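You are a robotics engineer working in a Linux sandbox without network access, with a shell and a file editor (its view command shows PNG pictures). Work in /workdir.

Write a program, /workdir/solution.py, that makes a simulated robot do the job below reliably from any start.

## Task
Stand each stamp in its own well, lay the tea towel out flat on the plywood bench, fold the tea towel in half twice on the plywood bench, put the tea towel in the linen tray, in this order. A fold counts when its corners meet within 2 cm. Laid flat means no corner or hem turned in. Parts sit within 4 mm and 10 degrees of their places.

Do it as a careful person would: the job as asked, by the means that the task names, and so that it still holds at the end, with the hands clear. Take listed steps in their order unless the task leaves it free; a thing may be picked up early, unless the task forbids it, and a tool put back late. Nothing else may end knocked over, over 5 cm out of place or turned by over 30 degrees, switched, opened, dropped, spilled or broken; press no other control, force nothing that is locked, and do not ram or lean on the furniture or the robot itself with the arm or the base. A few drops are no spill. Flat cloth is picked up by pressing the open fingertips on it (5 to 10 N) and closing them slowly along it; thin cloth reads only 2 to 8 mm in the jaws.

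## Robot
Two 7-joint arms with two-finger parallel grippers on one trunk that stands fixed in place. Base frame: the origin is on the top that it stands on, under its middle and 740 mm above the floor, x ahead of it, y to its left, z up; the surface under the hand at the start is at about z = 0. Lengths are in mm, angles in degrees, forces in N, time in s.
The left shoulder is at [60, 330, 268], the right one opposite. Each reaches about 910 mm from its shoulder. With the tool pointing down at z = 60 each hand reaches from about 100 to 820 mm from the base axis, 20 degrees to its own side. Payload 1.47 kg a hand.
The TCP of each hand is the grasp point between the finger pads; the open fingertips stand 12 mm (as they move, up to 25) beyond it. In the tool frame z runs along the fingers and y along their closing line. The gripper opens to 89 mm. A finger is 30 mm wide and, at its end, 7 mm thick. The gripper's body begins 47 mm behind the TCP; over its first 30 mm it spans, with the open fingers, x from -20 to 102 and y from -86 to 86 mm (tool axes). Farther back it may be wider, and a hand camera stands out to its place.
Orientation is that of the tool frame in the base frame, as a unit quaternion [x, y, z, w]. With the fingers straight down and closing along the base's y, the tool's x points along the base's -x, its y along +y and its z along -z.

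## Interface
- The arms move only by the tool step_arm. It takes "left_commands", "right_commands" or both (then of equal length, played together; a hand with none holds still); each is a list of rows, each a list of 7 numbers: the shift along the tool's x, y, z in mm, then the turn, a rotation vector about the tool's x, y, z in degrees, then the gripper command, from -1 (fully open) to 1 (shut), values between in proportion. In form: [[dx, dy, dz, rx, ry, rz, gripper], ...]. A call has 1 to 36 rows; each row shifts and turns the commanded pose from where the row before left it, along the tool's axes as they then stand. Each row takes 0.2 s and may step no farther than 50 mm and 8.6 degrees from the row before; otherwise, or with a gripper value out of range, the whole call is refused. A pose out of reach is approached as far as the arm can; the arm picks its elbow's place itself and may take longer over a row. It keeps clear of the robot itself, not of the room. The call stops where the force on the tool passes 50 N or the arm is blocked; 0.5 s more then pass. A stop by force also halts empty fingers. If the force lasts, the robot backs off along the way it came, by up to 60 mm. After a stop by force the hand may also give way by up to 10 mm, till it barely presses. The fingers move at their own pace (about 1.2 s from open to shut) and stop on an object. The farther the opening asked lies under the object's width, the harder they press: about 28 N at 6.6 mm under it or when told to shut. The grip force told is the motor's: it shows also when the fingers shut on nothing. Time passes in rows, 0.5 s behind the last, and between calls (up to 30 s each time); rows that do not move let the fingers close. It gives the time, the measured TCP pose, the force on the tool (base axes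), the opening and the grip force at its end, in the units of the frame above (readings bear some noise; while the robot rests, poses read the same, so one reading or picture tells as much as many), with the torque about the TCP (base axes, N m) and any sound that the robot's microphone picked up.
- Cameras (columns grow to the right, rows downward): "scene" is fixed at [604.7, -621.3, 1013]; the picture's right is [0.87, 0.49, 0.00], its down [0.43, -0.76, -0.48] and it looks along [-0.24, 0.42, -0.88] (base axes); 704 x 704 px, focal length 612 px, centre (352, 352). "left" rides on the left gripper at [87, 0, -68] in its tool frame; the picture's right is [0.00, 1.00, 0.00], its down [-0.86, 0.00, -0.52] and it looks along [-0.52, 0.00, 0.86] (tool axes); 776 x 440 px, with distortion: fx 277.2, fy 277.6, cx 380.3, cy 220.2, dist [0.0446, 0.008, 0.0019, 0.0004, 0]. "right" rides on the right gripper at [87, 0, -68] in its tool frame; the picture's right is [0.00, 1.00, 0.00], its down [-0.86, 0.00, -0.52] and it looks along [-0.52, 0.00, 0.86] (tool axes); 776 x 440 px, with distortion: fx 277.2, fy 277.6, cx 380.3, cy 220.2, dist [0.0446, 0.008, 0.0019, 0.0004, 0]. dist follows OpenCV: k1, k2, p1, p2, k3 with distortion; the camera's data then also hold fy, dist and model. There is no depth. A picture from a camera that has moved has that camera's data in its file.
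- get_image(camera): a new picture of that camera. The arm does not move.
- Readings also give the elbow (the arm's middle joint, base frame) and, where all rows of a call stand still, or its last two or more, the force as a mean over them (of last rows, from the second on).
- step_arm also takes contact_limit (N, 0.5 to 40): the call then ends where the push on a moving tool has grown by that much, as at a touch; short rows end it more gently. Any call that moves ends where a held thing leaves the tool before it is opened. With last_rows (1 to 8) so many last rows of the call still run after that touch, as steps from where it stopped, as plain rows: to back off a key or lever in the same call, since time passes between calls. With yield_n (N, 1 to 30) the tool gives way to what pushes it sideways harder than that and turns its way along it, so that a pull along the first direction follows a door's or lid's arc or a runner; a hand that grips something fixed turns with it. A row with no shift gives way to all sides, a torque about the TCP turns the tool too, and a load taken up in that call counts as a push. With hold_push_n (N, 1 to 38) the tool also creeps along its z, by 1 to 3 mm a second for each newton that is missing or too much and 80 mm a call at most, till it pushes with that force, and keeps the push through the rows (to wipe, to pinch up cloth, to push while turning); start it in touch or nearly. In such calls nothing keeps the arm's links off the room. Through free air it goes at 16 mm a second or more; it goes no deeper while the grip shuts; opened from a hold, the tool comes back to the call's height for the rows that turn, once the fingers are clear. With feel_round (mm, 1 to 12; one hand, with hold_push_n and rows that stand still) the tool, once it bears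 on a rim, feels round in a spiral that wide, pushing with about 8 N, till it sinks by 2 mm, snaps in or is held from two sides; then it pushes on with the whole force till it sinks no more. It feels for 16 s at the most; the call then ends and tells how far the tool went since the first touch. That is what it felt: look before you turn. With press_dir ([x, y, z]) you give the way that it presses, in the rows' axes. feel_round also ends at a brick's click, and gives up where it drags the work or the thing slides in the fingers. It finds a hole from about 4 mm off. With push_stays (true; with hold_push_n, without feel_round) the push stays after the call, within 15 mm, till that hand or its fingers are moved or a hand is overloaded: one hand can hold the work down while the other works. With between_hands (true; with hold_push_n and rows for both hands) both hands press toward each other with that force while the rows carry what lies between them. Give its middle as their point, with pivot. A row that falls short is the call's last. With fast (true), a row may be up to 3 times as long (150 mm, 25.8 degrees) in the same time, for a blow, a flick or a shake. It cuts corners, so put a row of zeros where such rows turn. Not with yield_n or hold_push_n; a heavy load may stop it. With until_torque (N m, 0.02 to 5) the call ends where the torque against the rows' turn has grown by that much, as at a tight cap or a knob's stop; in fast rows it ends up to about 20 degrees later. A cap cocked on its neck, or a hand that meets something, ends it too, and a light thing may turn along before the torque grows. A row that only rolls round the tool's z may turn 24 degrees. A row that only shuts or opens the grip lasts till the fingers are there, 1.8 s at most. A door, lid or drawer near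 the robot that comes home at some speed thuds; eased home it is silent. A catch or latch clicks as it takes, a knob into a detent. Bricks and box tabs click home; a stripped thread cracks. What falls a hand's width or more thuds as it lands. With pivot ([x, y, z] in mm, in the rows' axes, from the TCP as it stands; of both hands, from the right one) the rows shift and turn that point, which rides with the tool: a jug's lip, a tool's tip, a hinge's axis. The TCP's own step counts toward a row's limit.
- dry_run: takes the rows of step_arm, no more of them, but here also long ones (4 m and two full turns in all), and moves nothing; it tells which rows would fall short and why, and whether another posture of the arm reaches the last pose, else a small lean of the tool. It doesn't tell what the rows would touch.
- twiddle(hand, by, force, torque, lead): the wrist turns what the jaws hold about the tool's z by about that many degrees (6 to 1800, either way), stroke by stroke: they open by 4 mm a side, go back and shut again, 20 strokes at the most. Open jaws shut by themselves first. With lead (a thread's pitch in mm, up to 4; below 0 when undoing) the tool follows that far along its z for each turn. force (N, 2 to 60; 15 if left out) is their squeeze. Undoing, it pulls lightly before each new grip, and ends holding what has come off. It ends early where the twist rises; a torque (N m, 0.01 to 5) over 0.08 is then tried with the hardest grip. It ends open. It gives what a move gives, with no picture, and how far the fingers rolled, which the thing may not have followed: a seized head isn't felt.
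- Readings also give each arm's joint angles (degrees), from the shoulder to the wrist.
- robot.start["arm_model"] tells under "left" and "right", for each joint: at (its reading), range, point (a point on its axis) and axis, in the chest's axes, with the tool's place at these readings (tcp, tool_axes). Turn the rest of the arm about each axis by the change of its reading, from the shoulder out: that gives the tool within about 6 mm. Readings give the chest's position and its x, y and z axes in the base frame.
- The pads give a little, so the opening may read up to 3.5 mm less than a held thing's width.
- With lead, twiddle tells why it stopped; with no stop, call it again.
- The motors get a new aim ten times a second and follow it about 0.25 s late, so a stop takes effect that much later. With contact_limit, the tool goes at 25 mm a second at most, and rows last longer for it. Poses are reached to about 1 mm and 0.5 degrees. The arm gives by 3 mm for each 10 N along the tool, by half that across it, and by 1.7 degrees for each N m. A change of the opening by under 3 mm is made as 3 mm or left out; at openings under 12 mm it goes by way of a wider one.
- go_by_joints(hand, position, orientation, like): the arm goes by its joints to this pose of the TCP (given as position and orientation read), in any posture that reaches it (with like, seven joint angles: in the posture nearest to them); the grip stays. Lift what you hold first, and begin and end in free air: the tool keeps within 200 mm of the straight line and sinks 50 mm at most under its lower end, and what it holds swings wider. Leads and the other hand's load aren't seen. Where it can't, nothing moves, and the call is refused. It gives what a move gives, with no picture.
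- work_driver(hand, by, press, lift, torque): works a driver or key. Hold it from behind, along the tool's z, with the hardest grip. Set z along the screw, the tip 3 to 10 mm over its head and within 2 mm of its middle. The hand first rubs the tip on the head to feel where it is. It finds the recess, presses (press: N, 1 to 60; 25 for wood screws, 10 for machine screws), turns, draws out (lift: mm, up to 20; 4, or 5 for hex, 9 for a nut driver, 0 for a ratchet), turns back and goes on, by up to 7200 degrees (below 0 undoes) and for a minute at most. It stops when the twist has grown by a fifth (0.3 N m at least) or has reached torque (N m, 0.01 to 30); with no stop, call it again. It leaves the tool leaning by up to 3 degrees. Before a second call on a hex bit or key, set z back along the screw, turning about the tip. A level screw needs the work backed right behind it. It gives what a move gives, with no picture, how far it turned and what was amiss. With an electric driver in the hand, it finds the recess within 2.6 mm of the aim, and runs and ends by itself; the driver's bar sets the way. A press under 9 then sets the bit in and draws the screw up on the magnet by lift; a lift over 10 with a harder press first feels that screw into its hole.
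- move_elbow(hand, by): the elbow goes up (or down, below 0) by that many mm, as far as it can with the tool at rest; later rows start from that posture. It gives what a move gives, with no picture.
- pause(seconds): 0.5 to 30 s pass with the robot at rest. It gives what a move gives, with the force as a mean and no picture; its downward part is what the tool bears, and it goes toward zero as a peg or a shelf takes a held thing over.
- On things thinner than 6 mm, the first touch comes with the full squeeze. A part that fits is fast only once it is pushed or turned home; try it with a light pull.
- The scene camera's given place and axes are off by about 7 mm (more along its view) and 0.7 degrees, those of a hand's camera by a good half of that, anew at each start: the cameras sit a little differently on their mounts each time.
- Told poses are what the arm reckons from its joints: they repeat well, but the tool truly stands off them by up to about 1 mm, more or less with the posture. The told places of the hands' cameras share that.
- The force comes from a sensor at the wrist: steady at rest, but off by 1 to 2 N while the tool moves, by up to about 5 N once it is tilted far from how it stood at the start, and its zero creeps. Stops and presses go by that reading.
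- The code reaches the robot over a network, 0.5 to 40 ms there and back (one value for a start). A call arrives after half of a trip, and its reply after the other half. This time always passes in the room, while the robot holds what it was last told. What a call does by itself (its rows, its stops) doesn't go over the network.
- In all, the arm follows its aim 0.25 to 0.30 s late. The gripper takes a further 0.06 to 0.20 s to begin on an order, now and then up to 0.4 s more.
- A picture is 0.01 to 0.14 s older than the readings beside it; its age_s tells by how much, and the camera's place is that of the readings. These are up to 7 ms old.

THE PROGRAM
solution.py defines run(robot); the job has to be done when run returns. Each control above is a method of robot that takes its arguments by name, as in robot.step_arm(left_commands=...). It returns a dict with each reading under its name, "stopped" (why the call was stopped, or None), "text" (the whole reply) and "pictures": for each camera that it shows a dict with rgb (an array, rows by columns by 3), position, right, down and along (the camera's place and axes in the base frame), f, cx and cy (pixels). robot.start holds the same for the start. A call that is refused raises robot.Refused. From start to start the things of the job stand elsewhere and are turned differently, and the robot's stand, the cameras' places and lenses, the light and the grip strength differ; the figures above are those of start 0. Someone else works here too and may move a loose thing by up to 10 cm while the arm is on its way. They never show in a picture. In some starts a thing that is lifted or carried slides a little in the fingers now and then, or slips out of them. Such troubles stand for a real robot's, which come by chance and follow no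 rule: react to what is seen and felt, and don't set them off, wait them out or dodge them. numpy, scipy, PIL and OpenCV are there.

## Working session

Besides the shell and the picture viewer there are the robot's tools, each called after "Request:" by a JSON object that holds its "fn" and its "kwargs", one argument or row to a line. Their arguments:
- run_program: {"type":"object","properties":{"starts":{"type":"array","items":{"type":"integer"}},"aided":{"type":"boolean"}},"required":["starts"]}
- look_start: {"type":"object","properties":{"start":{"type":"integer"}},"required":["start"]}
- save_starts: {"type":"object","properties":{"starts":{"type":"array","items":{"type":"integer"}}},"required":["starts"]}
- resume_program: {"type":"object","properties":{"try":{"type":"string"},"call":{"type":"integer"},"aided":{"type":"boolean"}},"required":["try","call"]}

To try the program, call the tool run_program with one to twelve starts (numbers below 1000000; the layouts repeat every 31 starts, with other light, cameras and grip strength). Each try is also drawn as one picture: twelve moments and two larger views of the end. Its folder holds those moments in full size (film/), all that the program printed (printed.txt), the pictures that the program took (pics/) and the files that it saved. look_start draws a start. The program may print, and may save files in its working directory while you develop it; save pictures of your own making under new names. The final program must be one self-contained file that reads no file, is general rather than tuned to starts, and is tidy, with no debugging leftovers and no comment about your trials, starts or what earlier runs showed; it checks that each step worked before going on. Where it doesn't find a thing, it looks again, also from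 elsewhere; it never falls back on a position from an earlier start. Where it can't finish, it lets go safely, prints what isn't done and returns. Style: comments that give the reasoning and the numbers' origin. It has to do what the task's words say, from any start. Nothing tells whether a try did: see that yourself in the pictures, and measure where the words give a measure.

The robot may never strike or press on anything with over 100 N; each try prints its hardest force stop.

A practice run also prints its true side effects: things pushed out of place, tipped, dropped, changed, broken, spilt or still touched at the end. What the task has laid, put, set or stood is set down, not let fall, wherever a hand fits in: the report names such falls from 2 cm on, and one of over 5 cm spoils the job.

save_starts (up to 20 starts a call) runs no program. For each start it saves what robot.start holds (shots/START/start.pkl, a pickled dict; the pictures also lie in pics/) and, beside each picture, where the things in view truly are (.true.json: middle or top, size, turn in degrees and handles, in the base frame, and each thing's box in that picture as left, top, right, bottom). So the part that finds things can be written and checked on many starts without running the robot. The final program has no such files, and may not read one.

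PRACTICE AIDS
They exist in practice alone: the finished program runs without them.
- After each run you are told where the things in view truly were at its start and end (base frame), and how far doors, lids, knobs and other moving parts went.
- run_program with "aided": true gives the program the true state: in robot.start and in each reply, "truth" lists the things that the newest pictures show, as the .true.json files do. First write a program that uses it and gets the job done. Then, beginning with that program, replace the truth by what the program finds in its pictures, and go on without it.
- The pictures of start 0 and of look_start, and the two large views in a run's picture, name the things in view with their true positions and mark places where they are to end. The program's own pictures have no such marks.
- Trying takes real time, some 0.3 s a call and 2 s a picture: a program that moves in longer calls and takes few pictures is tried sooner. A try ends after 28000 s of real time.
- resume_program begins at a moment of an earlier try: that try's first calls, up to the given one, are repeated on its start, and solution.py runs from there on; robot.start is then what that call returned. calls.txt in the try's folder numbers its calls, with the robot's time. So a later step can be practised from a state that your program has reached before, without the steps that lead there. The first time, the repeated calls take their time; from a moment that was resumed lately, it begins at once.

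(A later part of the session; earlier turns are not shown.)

Request:
{"fn": "run_program", "kwargs": {
  "starts": [315,318,319,320,321,324,326,328,330,334,336,339]
}}

```text
start 315: the program ran to its end; ended at 811 s after 411 calls; force stops 0; side effects: none; picture: runs/042_start315/film.png
truly, at the start (base frame, mm): round stamp middle [561.0, 356.0, 35.0], turned 11.0 degrees; square stamp middle [461.0, 275.0, 35.0], turned 90.0 degrees; triangle stamp middle [439.0, 337.0, 35.0], turned -145.0 degrees; hexagon stamp middle [531.0, 215.0, 35.0], turned 90.0 degrees; oblong stamp middle [443.0, 382.0, 35.0], turned -92.0 degrees; oval stamp middle [483.0, 209.0, 35.0], turned -147.0 degrees; diamond stamp middle [531.0, 275.0, 35.0], turned 90.0 degrees; pentagon stamp middle [413.0, 486.0, 11.0], turned 14.0 degrees; tea towel middle [413.0, -81.0, 12.0], its own corners [[562.0, -60.0, 1.0], [517.0, 16.0, 30.0], [260.0, -38.0, 1.0], [300.0, -143.0, 1.0]], 42% lying open; plywood bench top [186.0, -40.0, 0.0], turned 90.0 degrees; linen tray top [386.0, -414.0, 4.0], turned 78.0 degrees; stamp holder middle [336.0, 305.0, 18.0], turned 90.0 degrees; stamp board middle [406.0, 305.0, 5.0], turned 90.0 degrees
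truly, at the end (base frame, mm): round stamp middle [310.0, 224.0, 43.0], turned -9.0 degrees; square stamp middle [310.0, 278.0, 43.0], turned 89.0 degrees; triangle stamp middle [317.0, 328.0, 43.0], turned -150.0 degrees; hexagon stamp middle [310.0, 386.0, 43.0], turned 91.0 degrees; oblong stamp middle [365.0, 224.0, 43.0], turned -90.0 degrees; oval stamp middle [366.0, 278.0, 43.0], turned -90.0 degrees; diamond stamp middle [366.0, 332.0, 43.0], turned 89.0 degrees; pentagon stamp middle [369.0, 387.0, 43.0], turned -54.0 degrees; tea towel middle [402.0, -409.0, 16.0], its own corners [[493.0, -345.0, 30.0], [499.0, -357.0, 14.0], [489.0, -362.0, 25.0], [498.0, -365.0, 24.0]], 22% lying open; plywood bench top [186.0, -40.0, 0.0], turned 90.0 degrees; linen tray top [386.0, -414.0, 4.0], turned 78.0 degrees; stamp holder middle [338.0, 305.0, 18.0], turned 89.0 degrees; stamp board middle [406.0, 305.0, 5.0], turned 90.0 degrees; linen tray middle [386.0, -414.0, 13.0], turned 78.0 degrees
Done.

start 318: the program ran to its end; ended at 1598 s after 959 calls; force stops 0; side effects: none; picture: runs/042_start318/film.png
truly, at the start (base frame, mm): round stamp middle [611.0, 365.0, 35.0], turned -166.0 degrees; square stamp middle [464.0, 81.0, 12.0], turned -112.0 degrees; triangle stamp middle [576.0, 285.0, 35.0], turned 90.0 degrees; hexagon stamp middle [576.0, 64.0, 13.0], turned 7.0 degrees; oblong stamp middle [483.0, 310.0, 35.0], turned -138.0 degrees; oval stamp middle [471.0, 227.0, 35.0], turned -178.0 degrees; diamond stamp middle [581.0, 225.0, 35.0], turned 90.0 degrees; pentagon stamp middle [511.0, 379.0, 35.0], turned 45.0 degrees; tea towel middle [384.0, -147.0, 12.0], its own corners [[541.0, -156.0, 1.0], [500.0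, -64.0, 38.0], [234.0, -76.0, 1.0], [263.0, -193.0, 1.0]], 40% lying open; plywood bench top [236.0, -90.0, 0.0], turned 90.0 degrees; linen tray top [418.0, -377.0, 4.0], turned 67.0 degrees; stamp holder middle [386.0, 255.0, 18.0], turned 90.0 degrees; stamp board middle [456.0, 255.0, 5.0], turned 90.0 degrees
truly, at the end (base frame, mm): round stamp middle [359.0, 175.0, 43.0], turned 168.0 degrees; square stamp middle [359.0, 229.0, 43.0], turned -90.0 degrees; triangle stamp middle [358.0, 282.0, 43.0], turned 90.0 degrees; hexagon stamp middle [622.0, 252.0, 18.0], turned -104.0 degrees; oblong stamp middle [415.0, 174.0, 43.0], turned -90.0 degrees; oval stamp middle [414.0, 228.0, 43.0], turned -91.0 degrees; diamond stamp middle [415.0, 282.0, 43.0], turned 90.0 degrees; pentagon stamp middle [415.0, 337.0, 43.0], turned 19.0 degrees; tea towel middle [440.0, -358.0, 11.0], its own corners [[552.0, -342.0, 25.0], [549.0, -337.0, 19.0], [560.0, -347.0, 6.0], [562.0, -358.0, 5.0]], 25% lying open; plywood bench top [236.0, -90.0, 0.0], turned 90.0 degrees; linen tray top [420.0, -373.0, 4.0], turned 67.0 degrees; stamp holder middle [387.0, 255.0, 18.0], turned 90.0 degrees; stamp board middle [456.0, 255.0, 5.0], turned 90.0 degrees; linen tray middle [420.0, -373.0, 13.0], turned 67.0 degrees
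Not done: the hexagon stamp isn't in its well

start 319: the program ran to its end; ended at 1198 s after 583 calls; force stops 0; side effects: none; picture: runs/042_start319/film.png
truly, at the start (base frame, mm): round stamp middle [590.0, 367.0, 35.0], turned 135.0 degrees; square stamp middle [511.0, 225.0, 35.0], turned 90.0 degrees; triangle stamp middle [606.0, 278.0, 35.0], turned -65.0 degrees; hexagon stamp middle [481.0, 173.0, 35.0], turned 80.0 degrees; oblong stamp middle [518.0, 313.0, 35.0], turned -84.0 degrees; oval stamp middle [554.0, 70.0, 11.0], turned 82.0 degrees; diamond stamp middle [551.0, 194.0, 35.0], turned 1.0 degrees; pentagon stamp middle [502.0, 363.0, 35.0], turned 147.0 degrees; tea towel middle [456.0, -91.0, 13.0], its own corners [[609.0, -83.0, 1.0], [565.0, 1.0, 34.0], [303.0, -40.0, 1.0], [340.0, -151.0, 1.0]], 39% lying open; plywood bench top [236.0, -90.0, 0.0], turned 90.0 degrees; linen tray top [470.0, -347.0, 4.0], turned 98.0 degrees; stamp holder middle [386.0, 255.0, 18.0], turned 90.0 degrees; linen tray middle [470.0, -347.0, 13.0], turned 98.0 degrees; stamp board middle [456.0, 255.0, 5.0], turned 90.0 degrees
truly, at the end (base frame, mm): round stamp middle [359.0, 174.0, 43.0], turned 112.0 degrees; square stamp middle [359.0, 228.0, 43.0], turned 90.0 degrees; triangle stamp middle [366.0, 286.0, 43.0], turned -30.0 degrees; hexagon stamp middle [359.0, 336.0, 43.0], turned 90.0 degrees; oblong stamp middle [415.0, 174.0, 43.0], turned -90.0 degrees; oval stamp middle [415.0, 227.0, 43.0], turned 90.0 degrees; diamond stamp middle [416.0, 282.0, 43.0], turned 90.0 degrees; pentagon stamp middle [415.0, 334.0, 43.0], turned 162.0 degrees; tea towel middle [461.0, -327.0, 14.0], its own corners [[565.0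, -247.0, 14.0], [559.0, -241.0, 6.0], [545.0, -221.0, 13.0], [512.0, -315.0, 5.0]], 27% lying open; plywood bench top [236.0, -90.0, 0.0], turned 90.0 degrees; linen tray top [469.0, -334.0, 4.0], turned 97.0 degrees; stamp holder middle [387.0, 255.0, 18.0], turned 90.0 degrees; stamp board middle [456.0, 255.0, 5.0], turned 90.0 degrees; linen tray middle [469.0, -334.0, 13.0], turned 97.0 degrees
Done.

start 320: the program ran to its end; ended at 881 s after 425 calls; force stops 0; side effects: none; picture: runs/042_start320/film.png
truly, at the start (base frame, mm): round stamp middle [527.0, 314.0, 35.0], turned 138.0 degrees; square stamp middle [540.0, 56.0, 26.0], turned 11.0 degrees; triangle stamp middle [526.0, 235.0, 35.0], turned 90.0 degrees; hexagon stamp middle [441.0, 51.0, 26.0], turned 48.0 degrees; oblong stamp middle [460.0, 200.0, 35.0], turned -29.0 degrees; oval stamp middle [433.0, 107.0, 35.0], turned -50.0 degrees; diamond stamp middle [531.0, 175.0, 35.0], turned 90.0 degrees; pentagon stamp middle [438.0, 262.0, 35.0], turned 168.0 degrees; tea towel middle [387.0, -199.0, 10.0], its own corners [[537.0, -178.0, 1.0], [486.0, -112.0, 32.0], [235.0, -157.0, 1.0], [274.0, -263.0, 1.0]], 43% lying open; plywood bench top [186.0, -140.0, 0.0], turned 90.0 degrees; linen tray top [375.0, -453.0, 4.0], turned 113.0 degrees; stamp holder middle [336.0, 205.0, 18.0], turned 90.0 degrees; stamp board middle [406.0, 205.0, 5.0], turned 90.0 degrees
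truly, at the end (base frame, mm): round stamp middle [313.0, 122.0, 43.0], turned 104.0 degrees; square stamp middle [313.0, 176.0, 43.0], turned 2.0 degrees; triangle stamp middle [310.0, 230.0, 43.0], turned 93.0 degrees; hexagon stamp middle [310.0, 284.0, 43.0], turned 91.0 degrees; oblong stamp middle [369.0, 124.0, 43.0], turned -89.0 degrees; oval stamp middle [369.0, 177.0, 43.0], turned -88.0 degrees; diamond stamp middle [367.0, 232.0, 43.0], turned 94.0 degrees; pentagon stamp middle [366.0, 284.0, 43.0], turned 164.0 degrees; tea towel middle [365.0, -118.0, 2.0], its own corners [[584.0, -280.0, 1.0], [215.0, -258.0, 29.0], [213.0, 35.0, 11.0], [573.0, 23.0, 11.0]], 94% lying open; plywood bench top [186.0, -140.0, 0.0], turned 90.0 degrees; linen tray top [377.0, -474.0, 4.0], turned 112.0 degrees; stamp holder middle [340.0, 204.0, 18.0], turned 91.0 degrees; stamp board middle [406.0, 205.0, 5.0], turned 90.0 degrees; linen tray middle [377.0, -474.0, 13.0], turned 112.0 degrees
Not done: the tea towel couldn't be laid flat

start 321: the program ran to its end; ended at 987 s after 493 calls; force stops 0; side effects: none; picture: runs/042_start321/film.png
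truly, at the start (base frame, mm): round stamp middle [581.0, 345.0, 35.0], turned 90.0 degrees; square stamp middle [533.0, 181.0, 35.0], turned 90.0 degrees; triangle stamp middle [576.0, 285.0, 35.0], turned 90.0 degrees; hexagon stamp middle [523.0, 62.0, 13.0], turned -25.0 degrees; oblong stamp middle [511.0, 290.0, 35.0], turned 90.0 degrees; oval stamp middle [588.0, 155.0, 35.0], turned 30.0 degrees; diamond stamp middle [581.0, 225.0, 35.0], turned 90.0 degrees; pentagon stamp middle [513.0, 442.0, 11.0], turned -25.0 degrees; tea towel middle [377.0, -127.0, 12.0], its own corners [[526.0, -124.0, 1.0], [493.0, -38.0, 27.0], [228.0, -66.0, 1.0], [258.0, -176.0, 1.0]], 41% lying open; plywood bench top [236.0, -90.0, 0.0], turned 90.0 degrees; linen tray top [411.0, -422.0, 4.0], turned 102.0 degrees; stamp holder middle [386.0, 255.0, 18.0], turned 90.0 degrees; stamp board middle [456.0, 255.0, 5.0], turned 90.0 degrees
truly, at the end (base frame, mm): round stamp middle [359.0, 175.0, 43.0], turned 72.0 degrees; square stamp middle [359.0, 228.0, 43.0], turned 90.0 degrees; triangle stamp middle [358.0, 281.0, 43.0], turned 90.0 degrees; hexagon stamp middle [359.0, 336.0, 43.0], turned -150.0 degrees; oblong stamp middle [415.0, 174.0, 43.0], turned 91.0 degrees; oval stamp middle [415.0, 229.0, 43.0], turned 91.0 degrees; diamond stamp middle [415.0, 282.0, 43.0], turned 89.0 degrees; pentagon stamp middle [415.0, 337.0, 43.0], turned 18.0 degrees; tea towel middle [401.0, -405.0, 12.0], its own corners [[488.0, -320.0, 13.0], [481.0, -316.0, 11.0], [487.0, -313.0, 6.0], [500.0, -324.0, 5.0]], 26% lying open; plywood bench top [236.0, -90.0, 0.0], turned 90.0 degrees; linen tray top [411.0, -422.0, 4.0], turned 102.0 degrees; stamp holder middle [386.0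, 255.0, 18.0], turned 90.0 degrees; stamp board middle [456.0, 255.0, 5.0], turned 90.0 degrees; linen tray middle [411.0, -422.0, 13.0], turned 102.0 degrees
Done.

start 324: the program ran to its end; ended at 1029 s after 513 calls; force stops 0; side effects: none; picture: runs/042_start324/film.png
truly, at the start (base frame, mm): round stamp middle [597.0, 425.0, 35.0], turned -170.0 degrees; square stamp middle [498.0, 267.0, 35.0], turned 125.0 degrees; triangle stamp middle [595.0, 371.0, 35.0], turned 7.0 degrees; hexagon stamp middle [565.0, 182.0, 35.0], turned -81.0 degrees; oblong stamp middle [494.0, 357.0, 35.0], turned -175.0 degrees; oval stamp middle [469.0, 145.0, 26.0], turned -47.0 degrees; diamond stamp middle [496.0, 209.0, 35.0], turned -166.0 degrees; pentagon stamp middle [507.0, 498.0, 13.0], turned 147.0 degrees; tea towel middle [384.0, -41.0, 13.0], its own corners [[536.0, -31.0, 1.0], [485.0, 60.0, 39.0], [229.0, 9.0, 1.0], [269.0, -107.0, 1.0]], 39% lying open; linen tray top [456.0, -316.0, 4.0], turned 94.0 degrees; stamp holder middle [386.0, 305.0, 18.0], turned 90.0 degrees; stamp board middle [456.0, 305.0, 5.0], turned 90.0 degrees; linen tray middle [456.0, -316.0, 13.0], turned 94.0 degrees
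truly, at the end (base frame, mm): round stamp middle [361.0, 223.0, 43.0], turned 157.0 degrees; square stamp middle [361.0, 278.0, 43.0], turned 90.0 degrees; triangle stamp middle [368.0, 335.0, 43.0], turned -30.0 degrees; hexagon stamp middle [361.0, 385.0, 43.0], turned -90.0 degrees; oblong stamp middle [415.0, 223.0, 43.0], turned 89.0 degrees; oval stamp middle [417.0, 277.0, 43.0], turned -90.0 degrees; diamond stamp middle [417.0, 332.0, 43.0], turned -90.0 degrees; pentagon stamp middle [418.0, 384.0, 43.0], turned -125.0 degrees; tea towel middle [451.0, -308.0, 12.0], its own corners [[559.0, -231.0, 13.0], [555.0, -226.0, 5.0], [535.0, -208.0, 9.0], [480.0, -368.0, 5.0]], 26% lying open; plywood bench top [236.0, -40.0, 0.0], turned 90.0 degrees; linen tray top [457.0, -308.0, 4.0], turned 93.0 degrees; stamp holder middle [388.0, 305.0, 18.0], turned 90.0 degrees; stamp board middle [456.0, 305.0, 5.0], turned 90.0 degrees; linen tray middle [457.0, -308.0, 13.0], turned 93.0 degrees
Done.

start 326: the program ran to its end; ended at 1047 s after 505 calls; force stops 0; side effects: none; picture: runs/042_start326/film.png
truly, at the start (base frame, mm): round stamp middle [499.0, 248.0, 35.0], turned 170.0 degrees; square stamp middle [487.0, 167.0, 35.0], turned -48.0 degrees; triangle stamp middle [543.0, 445.0, 26.0], turned -36.0 degrees; hexagon stamp middle [585.0, 133.0, 35.0], turned 12.0 degrees; oblong stamp middle [565.0, 283.0, 35.0], turned -105.0 degrees; oval stamp middle [528.0, 108.0, 26.0], turned 132.0 degrees; diamond stamp middle [581.0, 225.0, 35.0], turned 90.0 degrees; pentagon stamp middle [503.0, 295.0, 35.0], turned 175.0 degrees; tea towel middle [391.0, -99.0, 12.0], its own corners [[552.0, -70.0, 1.0], [483.0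, 11.0, 35.0], [230.0, -67.0, 1.0], [286.0, -173.0, 1.0]], 41% lying open; plywood bench top [236.0, -90.0, 0.0], turned 90.0 degrees; linen tray top [458.0, -445.0, 4.0], turned 104.0 degrees; stamp holder middle [386.0, 255.0, 18.0], turned 90.0 degrees; stamp board middle [456.0, 255.0, 5.0], turned 90.0 degrees; linen tray middle [458.0, -445.0, 13.0], turned 104.0 degrees
truly, at the end (base frame, mm): round stamp middle [376.0, 162.0, 43.0], turned 158.0 degrees; square stamp middle [372.0, 215.0, 43.0], turned -86.0 degrees; triangle stamp middle [376.0, 274.0, 43.0], turned -27.0 degrees; hexagon stamp middle [366.0, 324.0, 43.0], turned 33.0 degrees; oblong stamp middle [431.0, 165.0, 43.0], turned -86.0 degrees; oval stamp middle [429.0, 218.0, 43.0], turned 93.0 degrees; diamond stamp middle [425.0, 273.0, 43.0], turned 93.0 degrees; pentagon stamp middle [421.0, 325.0, 43.0], turned 166.0 degrees; tea towel middle [454.0, -434.0, 10.0], its own corners [[533.0, -338.0, 9.0], [532.0, -343.0, 5.0], [527.0, -344.0, 11.0], [526.0, -343.0, 10.0]], 26% lying open; plywood bench top [236.0, -90.0, 0.0], turned 90.0 degrees; linen tray top [458.0, -445.0, 4.0], turned 104.0 degrees; stamp holder middle [398.0, 244.0, 18.0], turned 93.0 degrees; stamp board middle [456.0, 255.0, 5.0], turned 90.0 degrees; linen tray middle [458.0, -445.0, 13.0], turned 104.0 degrees
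Done.

start 328: the program ran to its end; ended at 826 s after 427 calls; force stops 0; side effects: none; picture: runs/042_start328/film.png
truly, at the start (base frame, mm): round stamp middle [497.0, 478.0, 35.0], turned -24.0 degrees; square stamp middle [417.0, 257.0, 35.0], turned -81.0 degrees; triangle stamp middle [476.0, 385.0, 35.0], turned 90.0 degrees; hexagon stamp middle [497.0, 199.0, 26.0], turned 132.0 degrees; oblong stamp middle [406.0, 374.0, 35.0], turned 170.0 degrees; oval stamp middle [397.0, 210.0, 26.0], turned 91.0 degrees; diamond stamp middle [476.0, 287.0, 35.0], turned -119.0 degrees; pentagon stamp middle [409.0, 447.0, 35.0], turned 90.0 degrees; tea towel middle [305.0, -7.0, 13.0], its own corners [[455.0, -4.0, 1.0], [418.0, 79.0, 29.0], [155.0, 42.0, 1.0], [188.0, -67.0, 1.0]], 40% lying open; linen tray top [315.0, -377.0, 4.0], turned 101.0 degrees; stamp board middle [356.0, 355.0, 5.0], turned 90.0 degrees; stamp holder middle [286.0, 355.0, 18.0], turned 90.0 degrees
truly, at the end (base frame, mm): round stamp middle [262.0, 274.0, 43.0], turned -57.0 degrees; square stamp middle [262.0, 328.0, 43.0], turned -89.0 degrees; triangle stamp middle [260.0, 381.0, 43.0], turned 91.0 degrees; hexagon stamp middle [261.0, 436.0, 43.0], turned 150.0 degrees; oblong stamp middle [317.0, 274.0, 43.0], turned 90.0 degrees; oval stamp middle [318.0, 328.0, 43.0], turned 91.0 degrees; diamond stamp middle [317.0, 383.0, 43.0], turned -90.0 degrees; pentagon stamp middle [315.0, 437.0, 43.0], turned 91.0 degrees; tea towel middle [350.0, -48.0, 1.0], its own corners [[189.0, -223.0, 1.0], [562.0, -191.0, 1.0], [559.0, 122.0, 1.0], [214.0, 78.0, 1.0]], 92% lying open; plywood bench top [136.0, 10.0, 0.0], turned 90.0 degrees; linen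 tray top [315.0, -377.0, 4.0], turned 101.0 degrees; stamp board middle [356.0, 355.0, 5.0], turned 90.0 degrees; stamp holder middle [289.0, 355.0, 18.0], turned 91.0 degrees; linen tray middle [315.0, -377.0, 13.0], turned 101.0 degrees
Not done: a hand met the bench on its way to a corner

start 330: the program ran to its end; ended at 924 s after 441 calls; force stops 0; side effects: none; picture: runs/042_start330/film.png
truly, at the start (base frame, mm): round stamp middle [567.0, 368.0, 35.0], turned -136.0 degrees; square stamp middle [492.0, 109.0, 26.0], turned -174.0 degrees; triangle stamp middle [610.0, 280.0, 35.0], turned -63.0 degrees; hexagon stamp middle [581.0, 165.0, 35.0], turned 90.0 degrees; oblong stamp middle [533.0, 287.0, 35.0], turned -170.0 degrees; oval stamp middle [526.0, 204.0, 35.0], turned 178.0 degrees; diamond stamp middle [581.0, 225.0, 35.0], turned 90.0 degrees; pentagon stamp middle [509.0, 347.0, 35.0], turned 90.0 degrees; tea towel middle [435.0, -127.0, 14.0], its own corners [[595.0, -131.0, 1.0], [545.0, -39.0, 25.0], [286.0, -81.0, 1.0], [320.0, -181.0, 8.0]], 37% lying open; plywood bench top [236.0, -90.0, 0.0], turned 90.0 degrees; linen tray top [418.0, -323.0, 4.0], turned 75.0 degrees; stamp holder middle [386.0, 255.0, 18.0], turned 90.0 degrees; stamp board middle [456.0, 255.0, 5.0], turned 90.0 degrees; linen tray middle [418.0, -323.0, 13.0], turned 75.0 degrees
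truly, at the end (base frame, mm): round stamp middle [359.0, 173.0, 43.0], turned -153.0 degrees; square stamp middle [359.0, 227.0, 43.0], turned -180.0 degrees; triangle stamp middle [366.0, 286.0, 43.0], turned -30.0 degrees; hexagon stamp middle [358.0, 335.0, 43.0], turned 90.0 degrees; oblong stamp middle [414.0, 172.0, 43.0], turned 90.0 degrees; oval stamp middle [415.0, 227.0, 43.0], turned 90.0 degrees; diamond stamp middle [415.0, 281.0, 43.0], turned 90.0 degrees; pentagon stamp middle [413.0, 335.0, 43.0], turned 90.0 degrees; tea towel middle [415.0, -313.0, 10.0], its own corners [[525.0, -272.0, 12.0], [522.0, -270.0, 5.0], [516.0, -254.0, 6.0], [513.0, -261.0, 5.0]], 26% lying open; plywood bench top [236.0, -90.0, 0.0], turned 90.0 degrees; linen tray top [417.0, -319.0, 4.0], turned 77.0 degrees; stamp holder middle [387.0, 254.0, 18.0], turned 90.0 degrees; stamp board middle [456.0, 255.0, 5.0], turned 90.0 degrees; linen tray middle [417.0, -319.0, 13.0], turned 77.0 degrees
Done.

start 334: the program ran to its end; ended at 964 s after 491 calls; force stops 0; side effects: none; picture: runs/042_start334/film.png
truly, at the start (base frame, mm): round stamp middle [609.0, 360.0, 35.0], turned 48.0 degrees; square stamp middle [549.0, 72.0, 12.0], turned -173.0 degrees; triangle stamp middle [571.0, 302.0, 35.0], turned -100.0 degrees; hexagon stamp middle [513.0, 215.0, 35.0], turned -81.0 degrees; oblong stamp middle [484.0, 281.0, 35.0], turned 90.0 degrees; oval stamp middle [496.0, 150.0, 35.0], turned -164.0 degrees; diamond stamp middle [581.0, 225.0, 35.0], turned 90.0 degrees; pentagon stamp middle [517.0, 423.0, 11.0], turned -18.0 degrees; tea towel middle [446.0, -122.0, 12.0], its own corners [[595.0, -112.0, 1.0], [550.0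, -40.0, 31.0], [292.0, -73.0, 1.0], [330.0, -188.0, 1.0]], 41% lying open; plywood bench top [236.0, -90.0, 0.0], turned 90.0 degrees; linen tray top [419.0, -474.0, 4.0], turned 121.0 degrees; stamp holder middle [386.0, 255.0, 18.0], turned 90.0 degrees; stamp board middle [456.0, 255.0, 5.0], turned 90.0 degrees; linen tray middle [419.0, -474.0, 13.0], turned 121.0 degrees
truly, at the end (base frame, mm): round stamp middle [362.0, 174.0, 43.0], turned 28.0 degrees; square stamp middle [361.0, 227.0, 43.0], turned 0.0 degrees; triangle stamp middle [368.0, 277.0, 43.0], turned -149.0 degrees; hexagon stamp middle [361.0, 335.0, 43.0], turned -90.0 degrees; oblong stamp middle [418.0, 174.0, 43.0], turned 90.0 degrees; oval stamp middle [417.0, 229.0, 43.0], turned -90.0 degrees; diamond stamp middle [417.0, 281.0, 43.0], turned 91.0 degrees; pentagon stamp middle [415.0, 336.0, 43.0], turned 90.0 degrees; tea towel middle [447.0, -34.0, 24.0], its own corners [[457.0, 36.0, 19.0], [459.0, 38.0, 17.0], [473.0, 33.0, 23.0], [476.0, 21.0, 22.0]], 14% lying open; plywood bench top [236.0, -90.0, 0.0], turned 90.0 degrees; linen tray top [419.0, -474.0, 4.0], turned 121.0 degrees; stamp holder middle [389.0, 255.0, 18.0], turned 90.0 degrees; stamp board middle [456.0, 255.0, 5.0], turned 90.0 degrees; linen tray middle [419.0, -474.0, 13.0], turned 121.0 degrees
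Not done: the tea towel doesn't lie folded

start 336: the program ran to its end; ended at 1154 s after 562 calls; force stops 0; side effects: none; picture: runs/042_start336/film.png
truly, at the start (base frame, mm): round stamp middle [558.0, 509.0, 13.0], turned 35.0 degrees; square stamp middle [424.0, 255.0, 35.0], turned -14.0 degrees; triangle stamp middle [552.0, 355.0, 35.0], turned 91.0 degrees; hexagon stamp middle [531.0, 215.0, 35.0], turned 90.0 degrees; oblong stamp middle [431.0, 322.0, 35.0], turned 4.0 degrees; oval stamp middle [451.0, 208.0, 35.0], turned 92.0 degrees; diamond stamp middle [544.0, 151.0, 26.0], turned -143.0 degrees; pentagon stamp middle [452.0, 379.0, 35.0], turned -146.0 degrees; tea towel middle [377.0, -91.0, 10.0], its own corners [[528.0, -85.0, 1.0], [484.0, -12.0, 29.0], [226.0, -45.0, 1.0], [260.0, -155.0, 1.0]], 42% lying open; plywood bench top [186.0, -40.0, 0.0], turned 90.0 degrees; linen tray top [357.0, -434.0, 4.0], turned 97.0 degrees; stamp holder middle [336.0, 305.0, 18.0], turned 90.0 degrees; stamp board middle [406.0, 305.0, 5.0], turned 90.0 degrees
truly, at the end (base frame, mm): round stamp middle [311.0, 223.0, 43.0], turned -6.0 degrees; square stamp middle [311.0, 277.0, 43.0], turned 0.0 degrees; triangle stamp middle [309.0, 331.0, 43.0], turned 90.0 degrees; hexagon stamp middle [311.0, 385.0, 43.0], turned 91.0 degrees; oblong stamp middle [367.0, 222.0, 43.0], turned -90.0 degrees; oval stamp middle [367.0, 277.0, 43.0], turned 89.0 degrees; diamond stamp middle [366.0, 330.0, 43.0], turned -90.0 degrees; pentagon stamp middle [369.0, 384.0, 43.0], turned -127.0 degrees; tea towel middle [363.0, -421.0, 15.0], its own corners [[447.0, -347.0, 16.0], [447.0, -344.0, 9.0], [461.0, -348.0, 7.0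], [458.0, -351.0, 5.0]], 24% lying open; plywood bench top [186.0, -40.0, 0.0], turned 90.0 degrees; linen tray top [357.0, -434.0, 4.0], turned 97.0 degrees; stamp holder middle [338.0, 304.0, 18.0], turned 90.0 degrees; stamp board middle [406.0, 305.0, 5.0], turned 90.0 degrees; linen tray middle [357.0, -434.0, 13.0], turned 97.0 degrees
truly, parts that move: brown carton front bottom flap turns from 90 (shut) to 0 (open) degrees: 0 at the start, 0 to 0 on the way, 0 at the end
Done.

start 339: the program ran to its end; ended at 998 s after 500 calls; force stops 0; side effects: none; picture: runs/042_start339/film.png
truly, at the start (base frame, mm): round stamp middle [514.0, 424.0, 35.0], turned 83.0 degrees; square stamp middle [422.0, 125.0, 12.0], turned 57.0 degrees; triangle stamp middle [563.0, 379.0, 35.0], turned 178.0 degrees; hexagon stamp middle [463.0, 280.0, 35.0], turned -88.0 degrees; oblong stamp middle [443.0, 471.0, 9.0], turned -90.0 degrees; oval stamp middle [478.0, 220.0, 35.0], turned -56.0 degrees; diamond stamp middle [531.0, 275.0, 35.0], turned 90.0 degrees; pentagon stamp middle [459.0, 397.0, 35.0], turned 90.0 degrees; tea towel middle [334.0, -62.0, 10.0], its own corners [[473.0, -28.0, 4.0], [424.0, 41.0, 29.0], [173.0, -28.0, 1.0], [227.0, -133.0, 1.0]], 42% lying open; plywood bench top [186.0, -40.0, 0.0], turned 90.0 degrees; linen tray top [408.0, -337.0, 4.0], turned 113.0 degrees; stamp holder middle [336.0, 305.0, 18.0], turned 90.0 degrees; stamp board middle [406.0, 305.0, 5.0], turned 90.0 degrees
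truly, at the end (base frame, mm): round stamp middle [311.0, 224.0, 43.0], turned 56.0 degrees; square stamp middle [311.0, 278.0, 43.0], turned 90.0 degrees; triangle stamp middle [317.0, 327.0, 43.0], turned -150.0 degrees; hexagon stamp middle [309.0, 386.0, 43.0], turned -90.0 degrees; oblong stamp middle [367.0, 225.0, 43.0], turned 90.0 degrees; oval stamp middle [366.0, 277.0, 43.0], turned -90.0 degrees; diamond stamp middle [365.0, 332.0, 43.0], turned 93.0 degrees; pentagon stamp middle [364.0, 386.0, 43.0], turned 90.0 degrees; tea towel middle [411.0, -315.0, 10.0], its own corners [[470.0, -200.0, 6.0], [478.0, -209.0, 5.0], [460.0, -204.0, 12.0], [458.0, -206.0, 10.0]], 27% lying open; plywood bench top [186.0, -40.0, 0.0], turned 90.0 degrees; linen tray top [412.0, -313.0, 4.0], turned 114.0 degrees; stamp holder middle [338.0, 305.0, 18.0], turned 90.0 degrees; stamp board middle [406.0, 305.0, 5.0], turned 90.0 degrees; linen tray middle [412.0, -313.0, 13.0], turned 114.0 degrees
Done.
```

```bash
cd /workdir; for s in 319 324 320 328 334; do echo "== $s $(ls runs/042_start$s/pics/*.png | wc -l) $(ls runs/042_start$s/pics/*.png | tail -1)"; done; head -5 runs/042_start319/calls.txt | cut -c1-250; tail -5 runs/042_start319/calls.txt | cut -c1-250; ls runs/042_start319/pics | tail -6; ls runs/042_start319; cat runs/042_start319/pics/$(ls runs/042_start319/pics | grep json | tail -1) | head -c 600
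```

```text
== 319 99 runs/042_start319/pics/637_right.png
== 324 88 runs/042_start324/pics/565_right.png
== 320 66 runs/042_start320/pics/476_left.png
== 328 81 runs/042_start328/pics/472_left.png
== 334 89 runs/042_start334/pics/543_left.png
1 2.4 s step_arm
2 5.0 s step_arm
3 5.8 s move_elbow
4 8.4 s step_arm
5 11.4 s step_arm
579 1190.9 s step_arm
580 1190.9 s get_image
581 1194.8 s step_arm
582 1195.8 s move_elbow
583 1198.2 s step_arm
617_left.json
617_left.png
625_left.json
625_left.png
637_right.json
637_right.png
calls.txt
film
film.png
pics
printed.txt
solution.py
{"position": [468.0, -310.1, 399.5], "right": [1.0, -0.0007, 0.002], "down": [-0.0012, -0.9647, 0.2635], "along": [0.0017, -0.2635, -0.9647], "f": 277.2, "cx": 380.3, "cy": 220.2, "fy": 277.6, "dist": [0.0446, 0.008, 0.0019, 0.0004, 0], "model": "radial", "age_s": 0.108}
```

View /workdir/runs/042_start319/film.png

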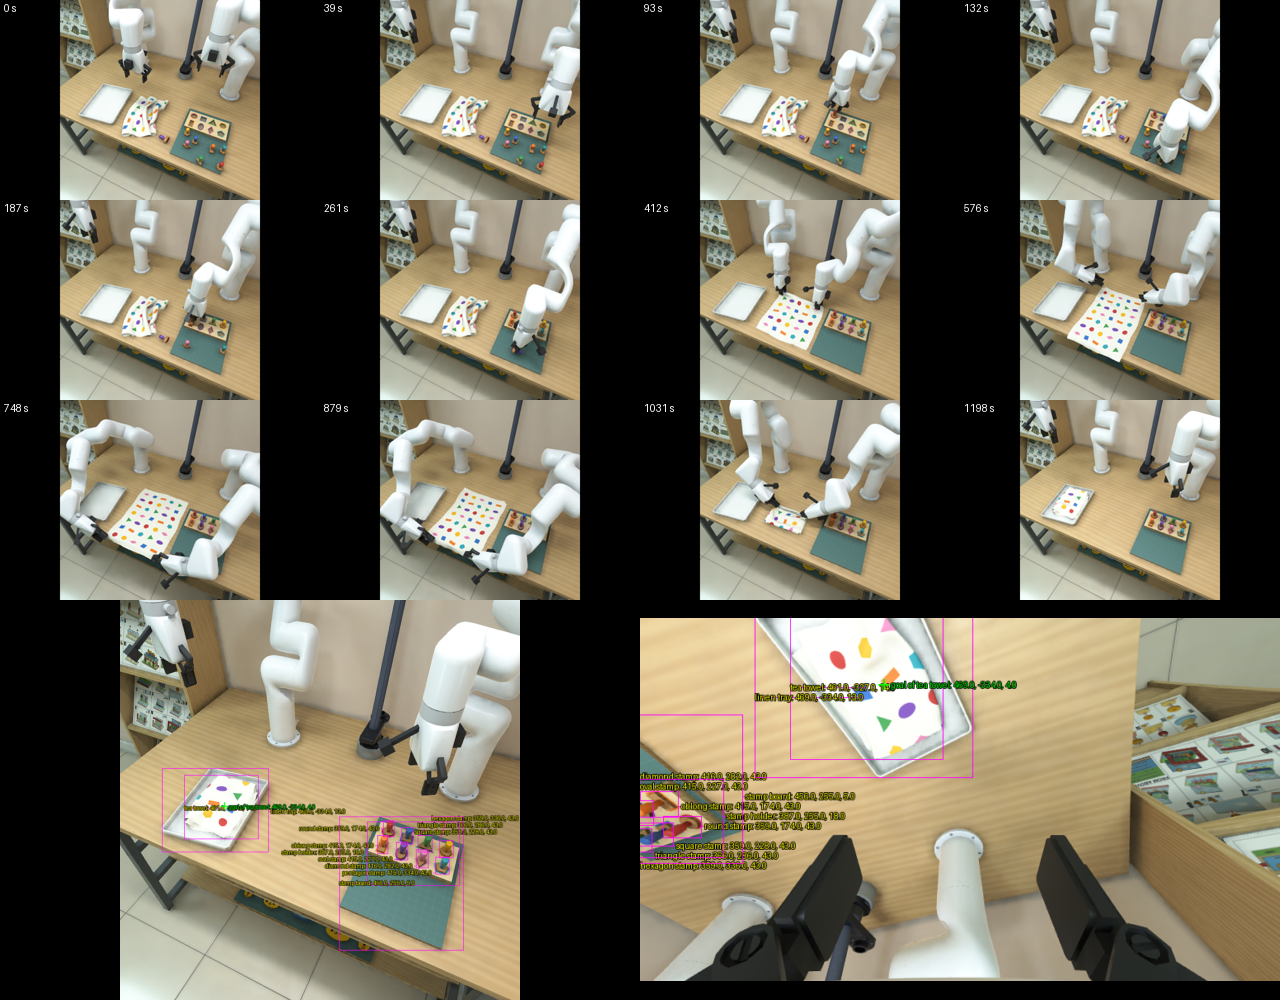

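```bash
cd /workdir; cat > cs.py <<'E'
import sys,glob,cv2,numpy as np
s,n,out=sys.argv[1],int(sys.argv[2]),sys.argv[3]
skip=int(sys.argv[4]) if len(sys.argv)>4 else 0
fs=sorted(glob.glob(f'runs/042_start{s}/pics/*.png'));fs=fs[len(fs)-n-skip:len(fs)-skip]
im=[]
for f in fs:
    a=cv2.imread(f); a=cv2.resize(a,(480,272),interpolation=cv2.INTER_AREA); cv2.putText(a,f.split('/')[-1][:-4],(4,18),0,0.6,(0,0,255),2); im.append(a)
while len(im)%4: im.append(im[0]*0)
cv2.imwrite(out,np.vstack([np.hstack(im[i:i+4]) for i in range(0,len(im),4)]),[1,88])
E
python3 cs.py 319 20 v/a.jpg & python3 cs.py 324 20 v/b.jpg & python3 cs.py 320 20 v/c.jpg & python3 cs.py 328 20 v/d.jpg & python3 cs.py 334 24 v/e.jpg; wait
```

```text
(no output)
```

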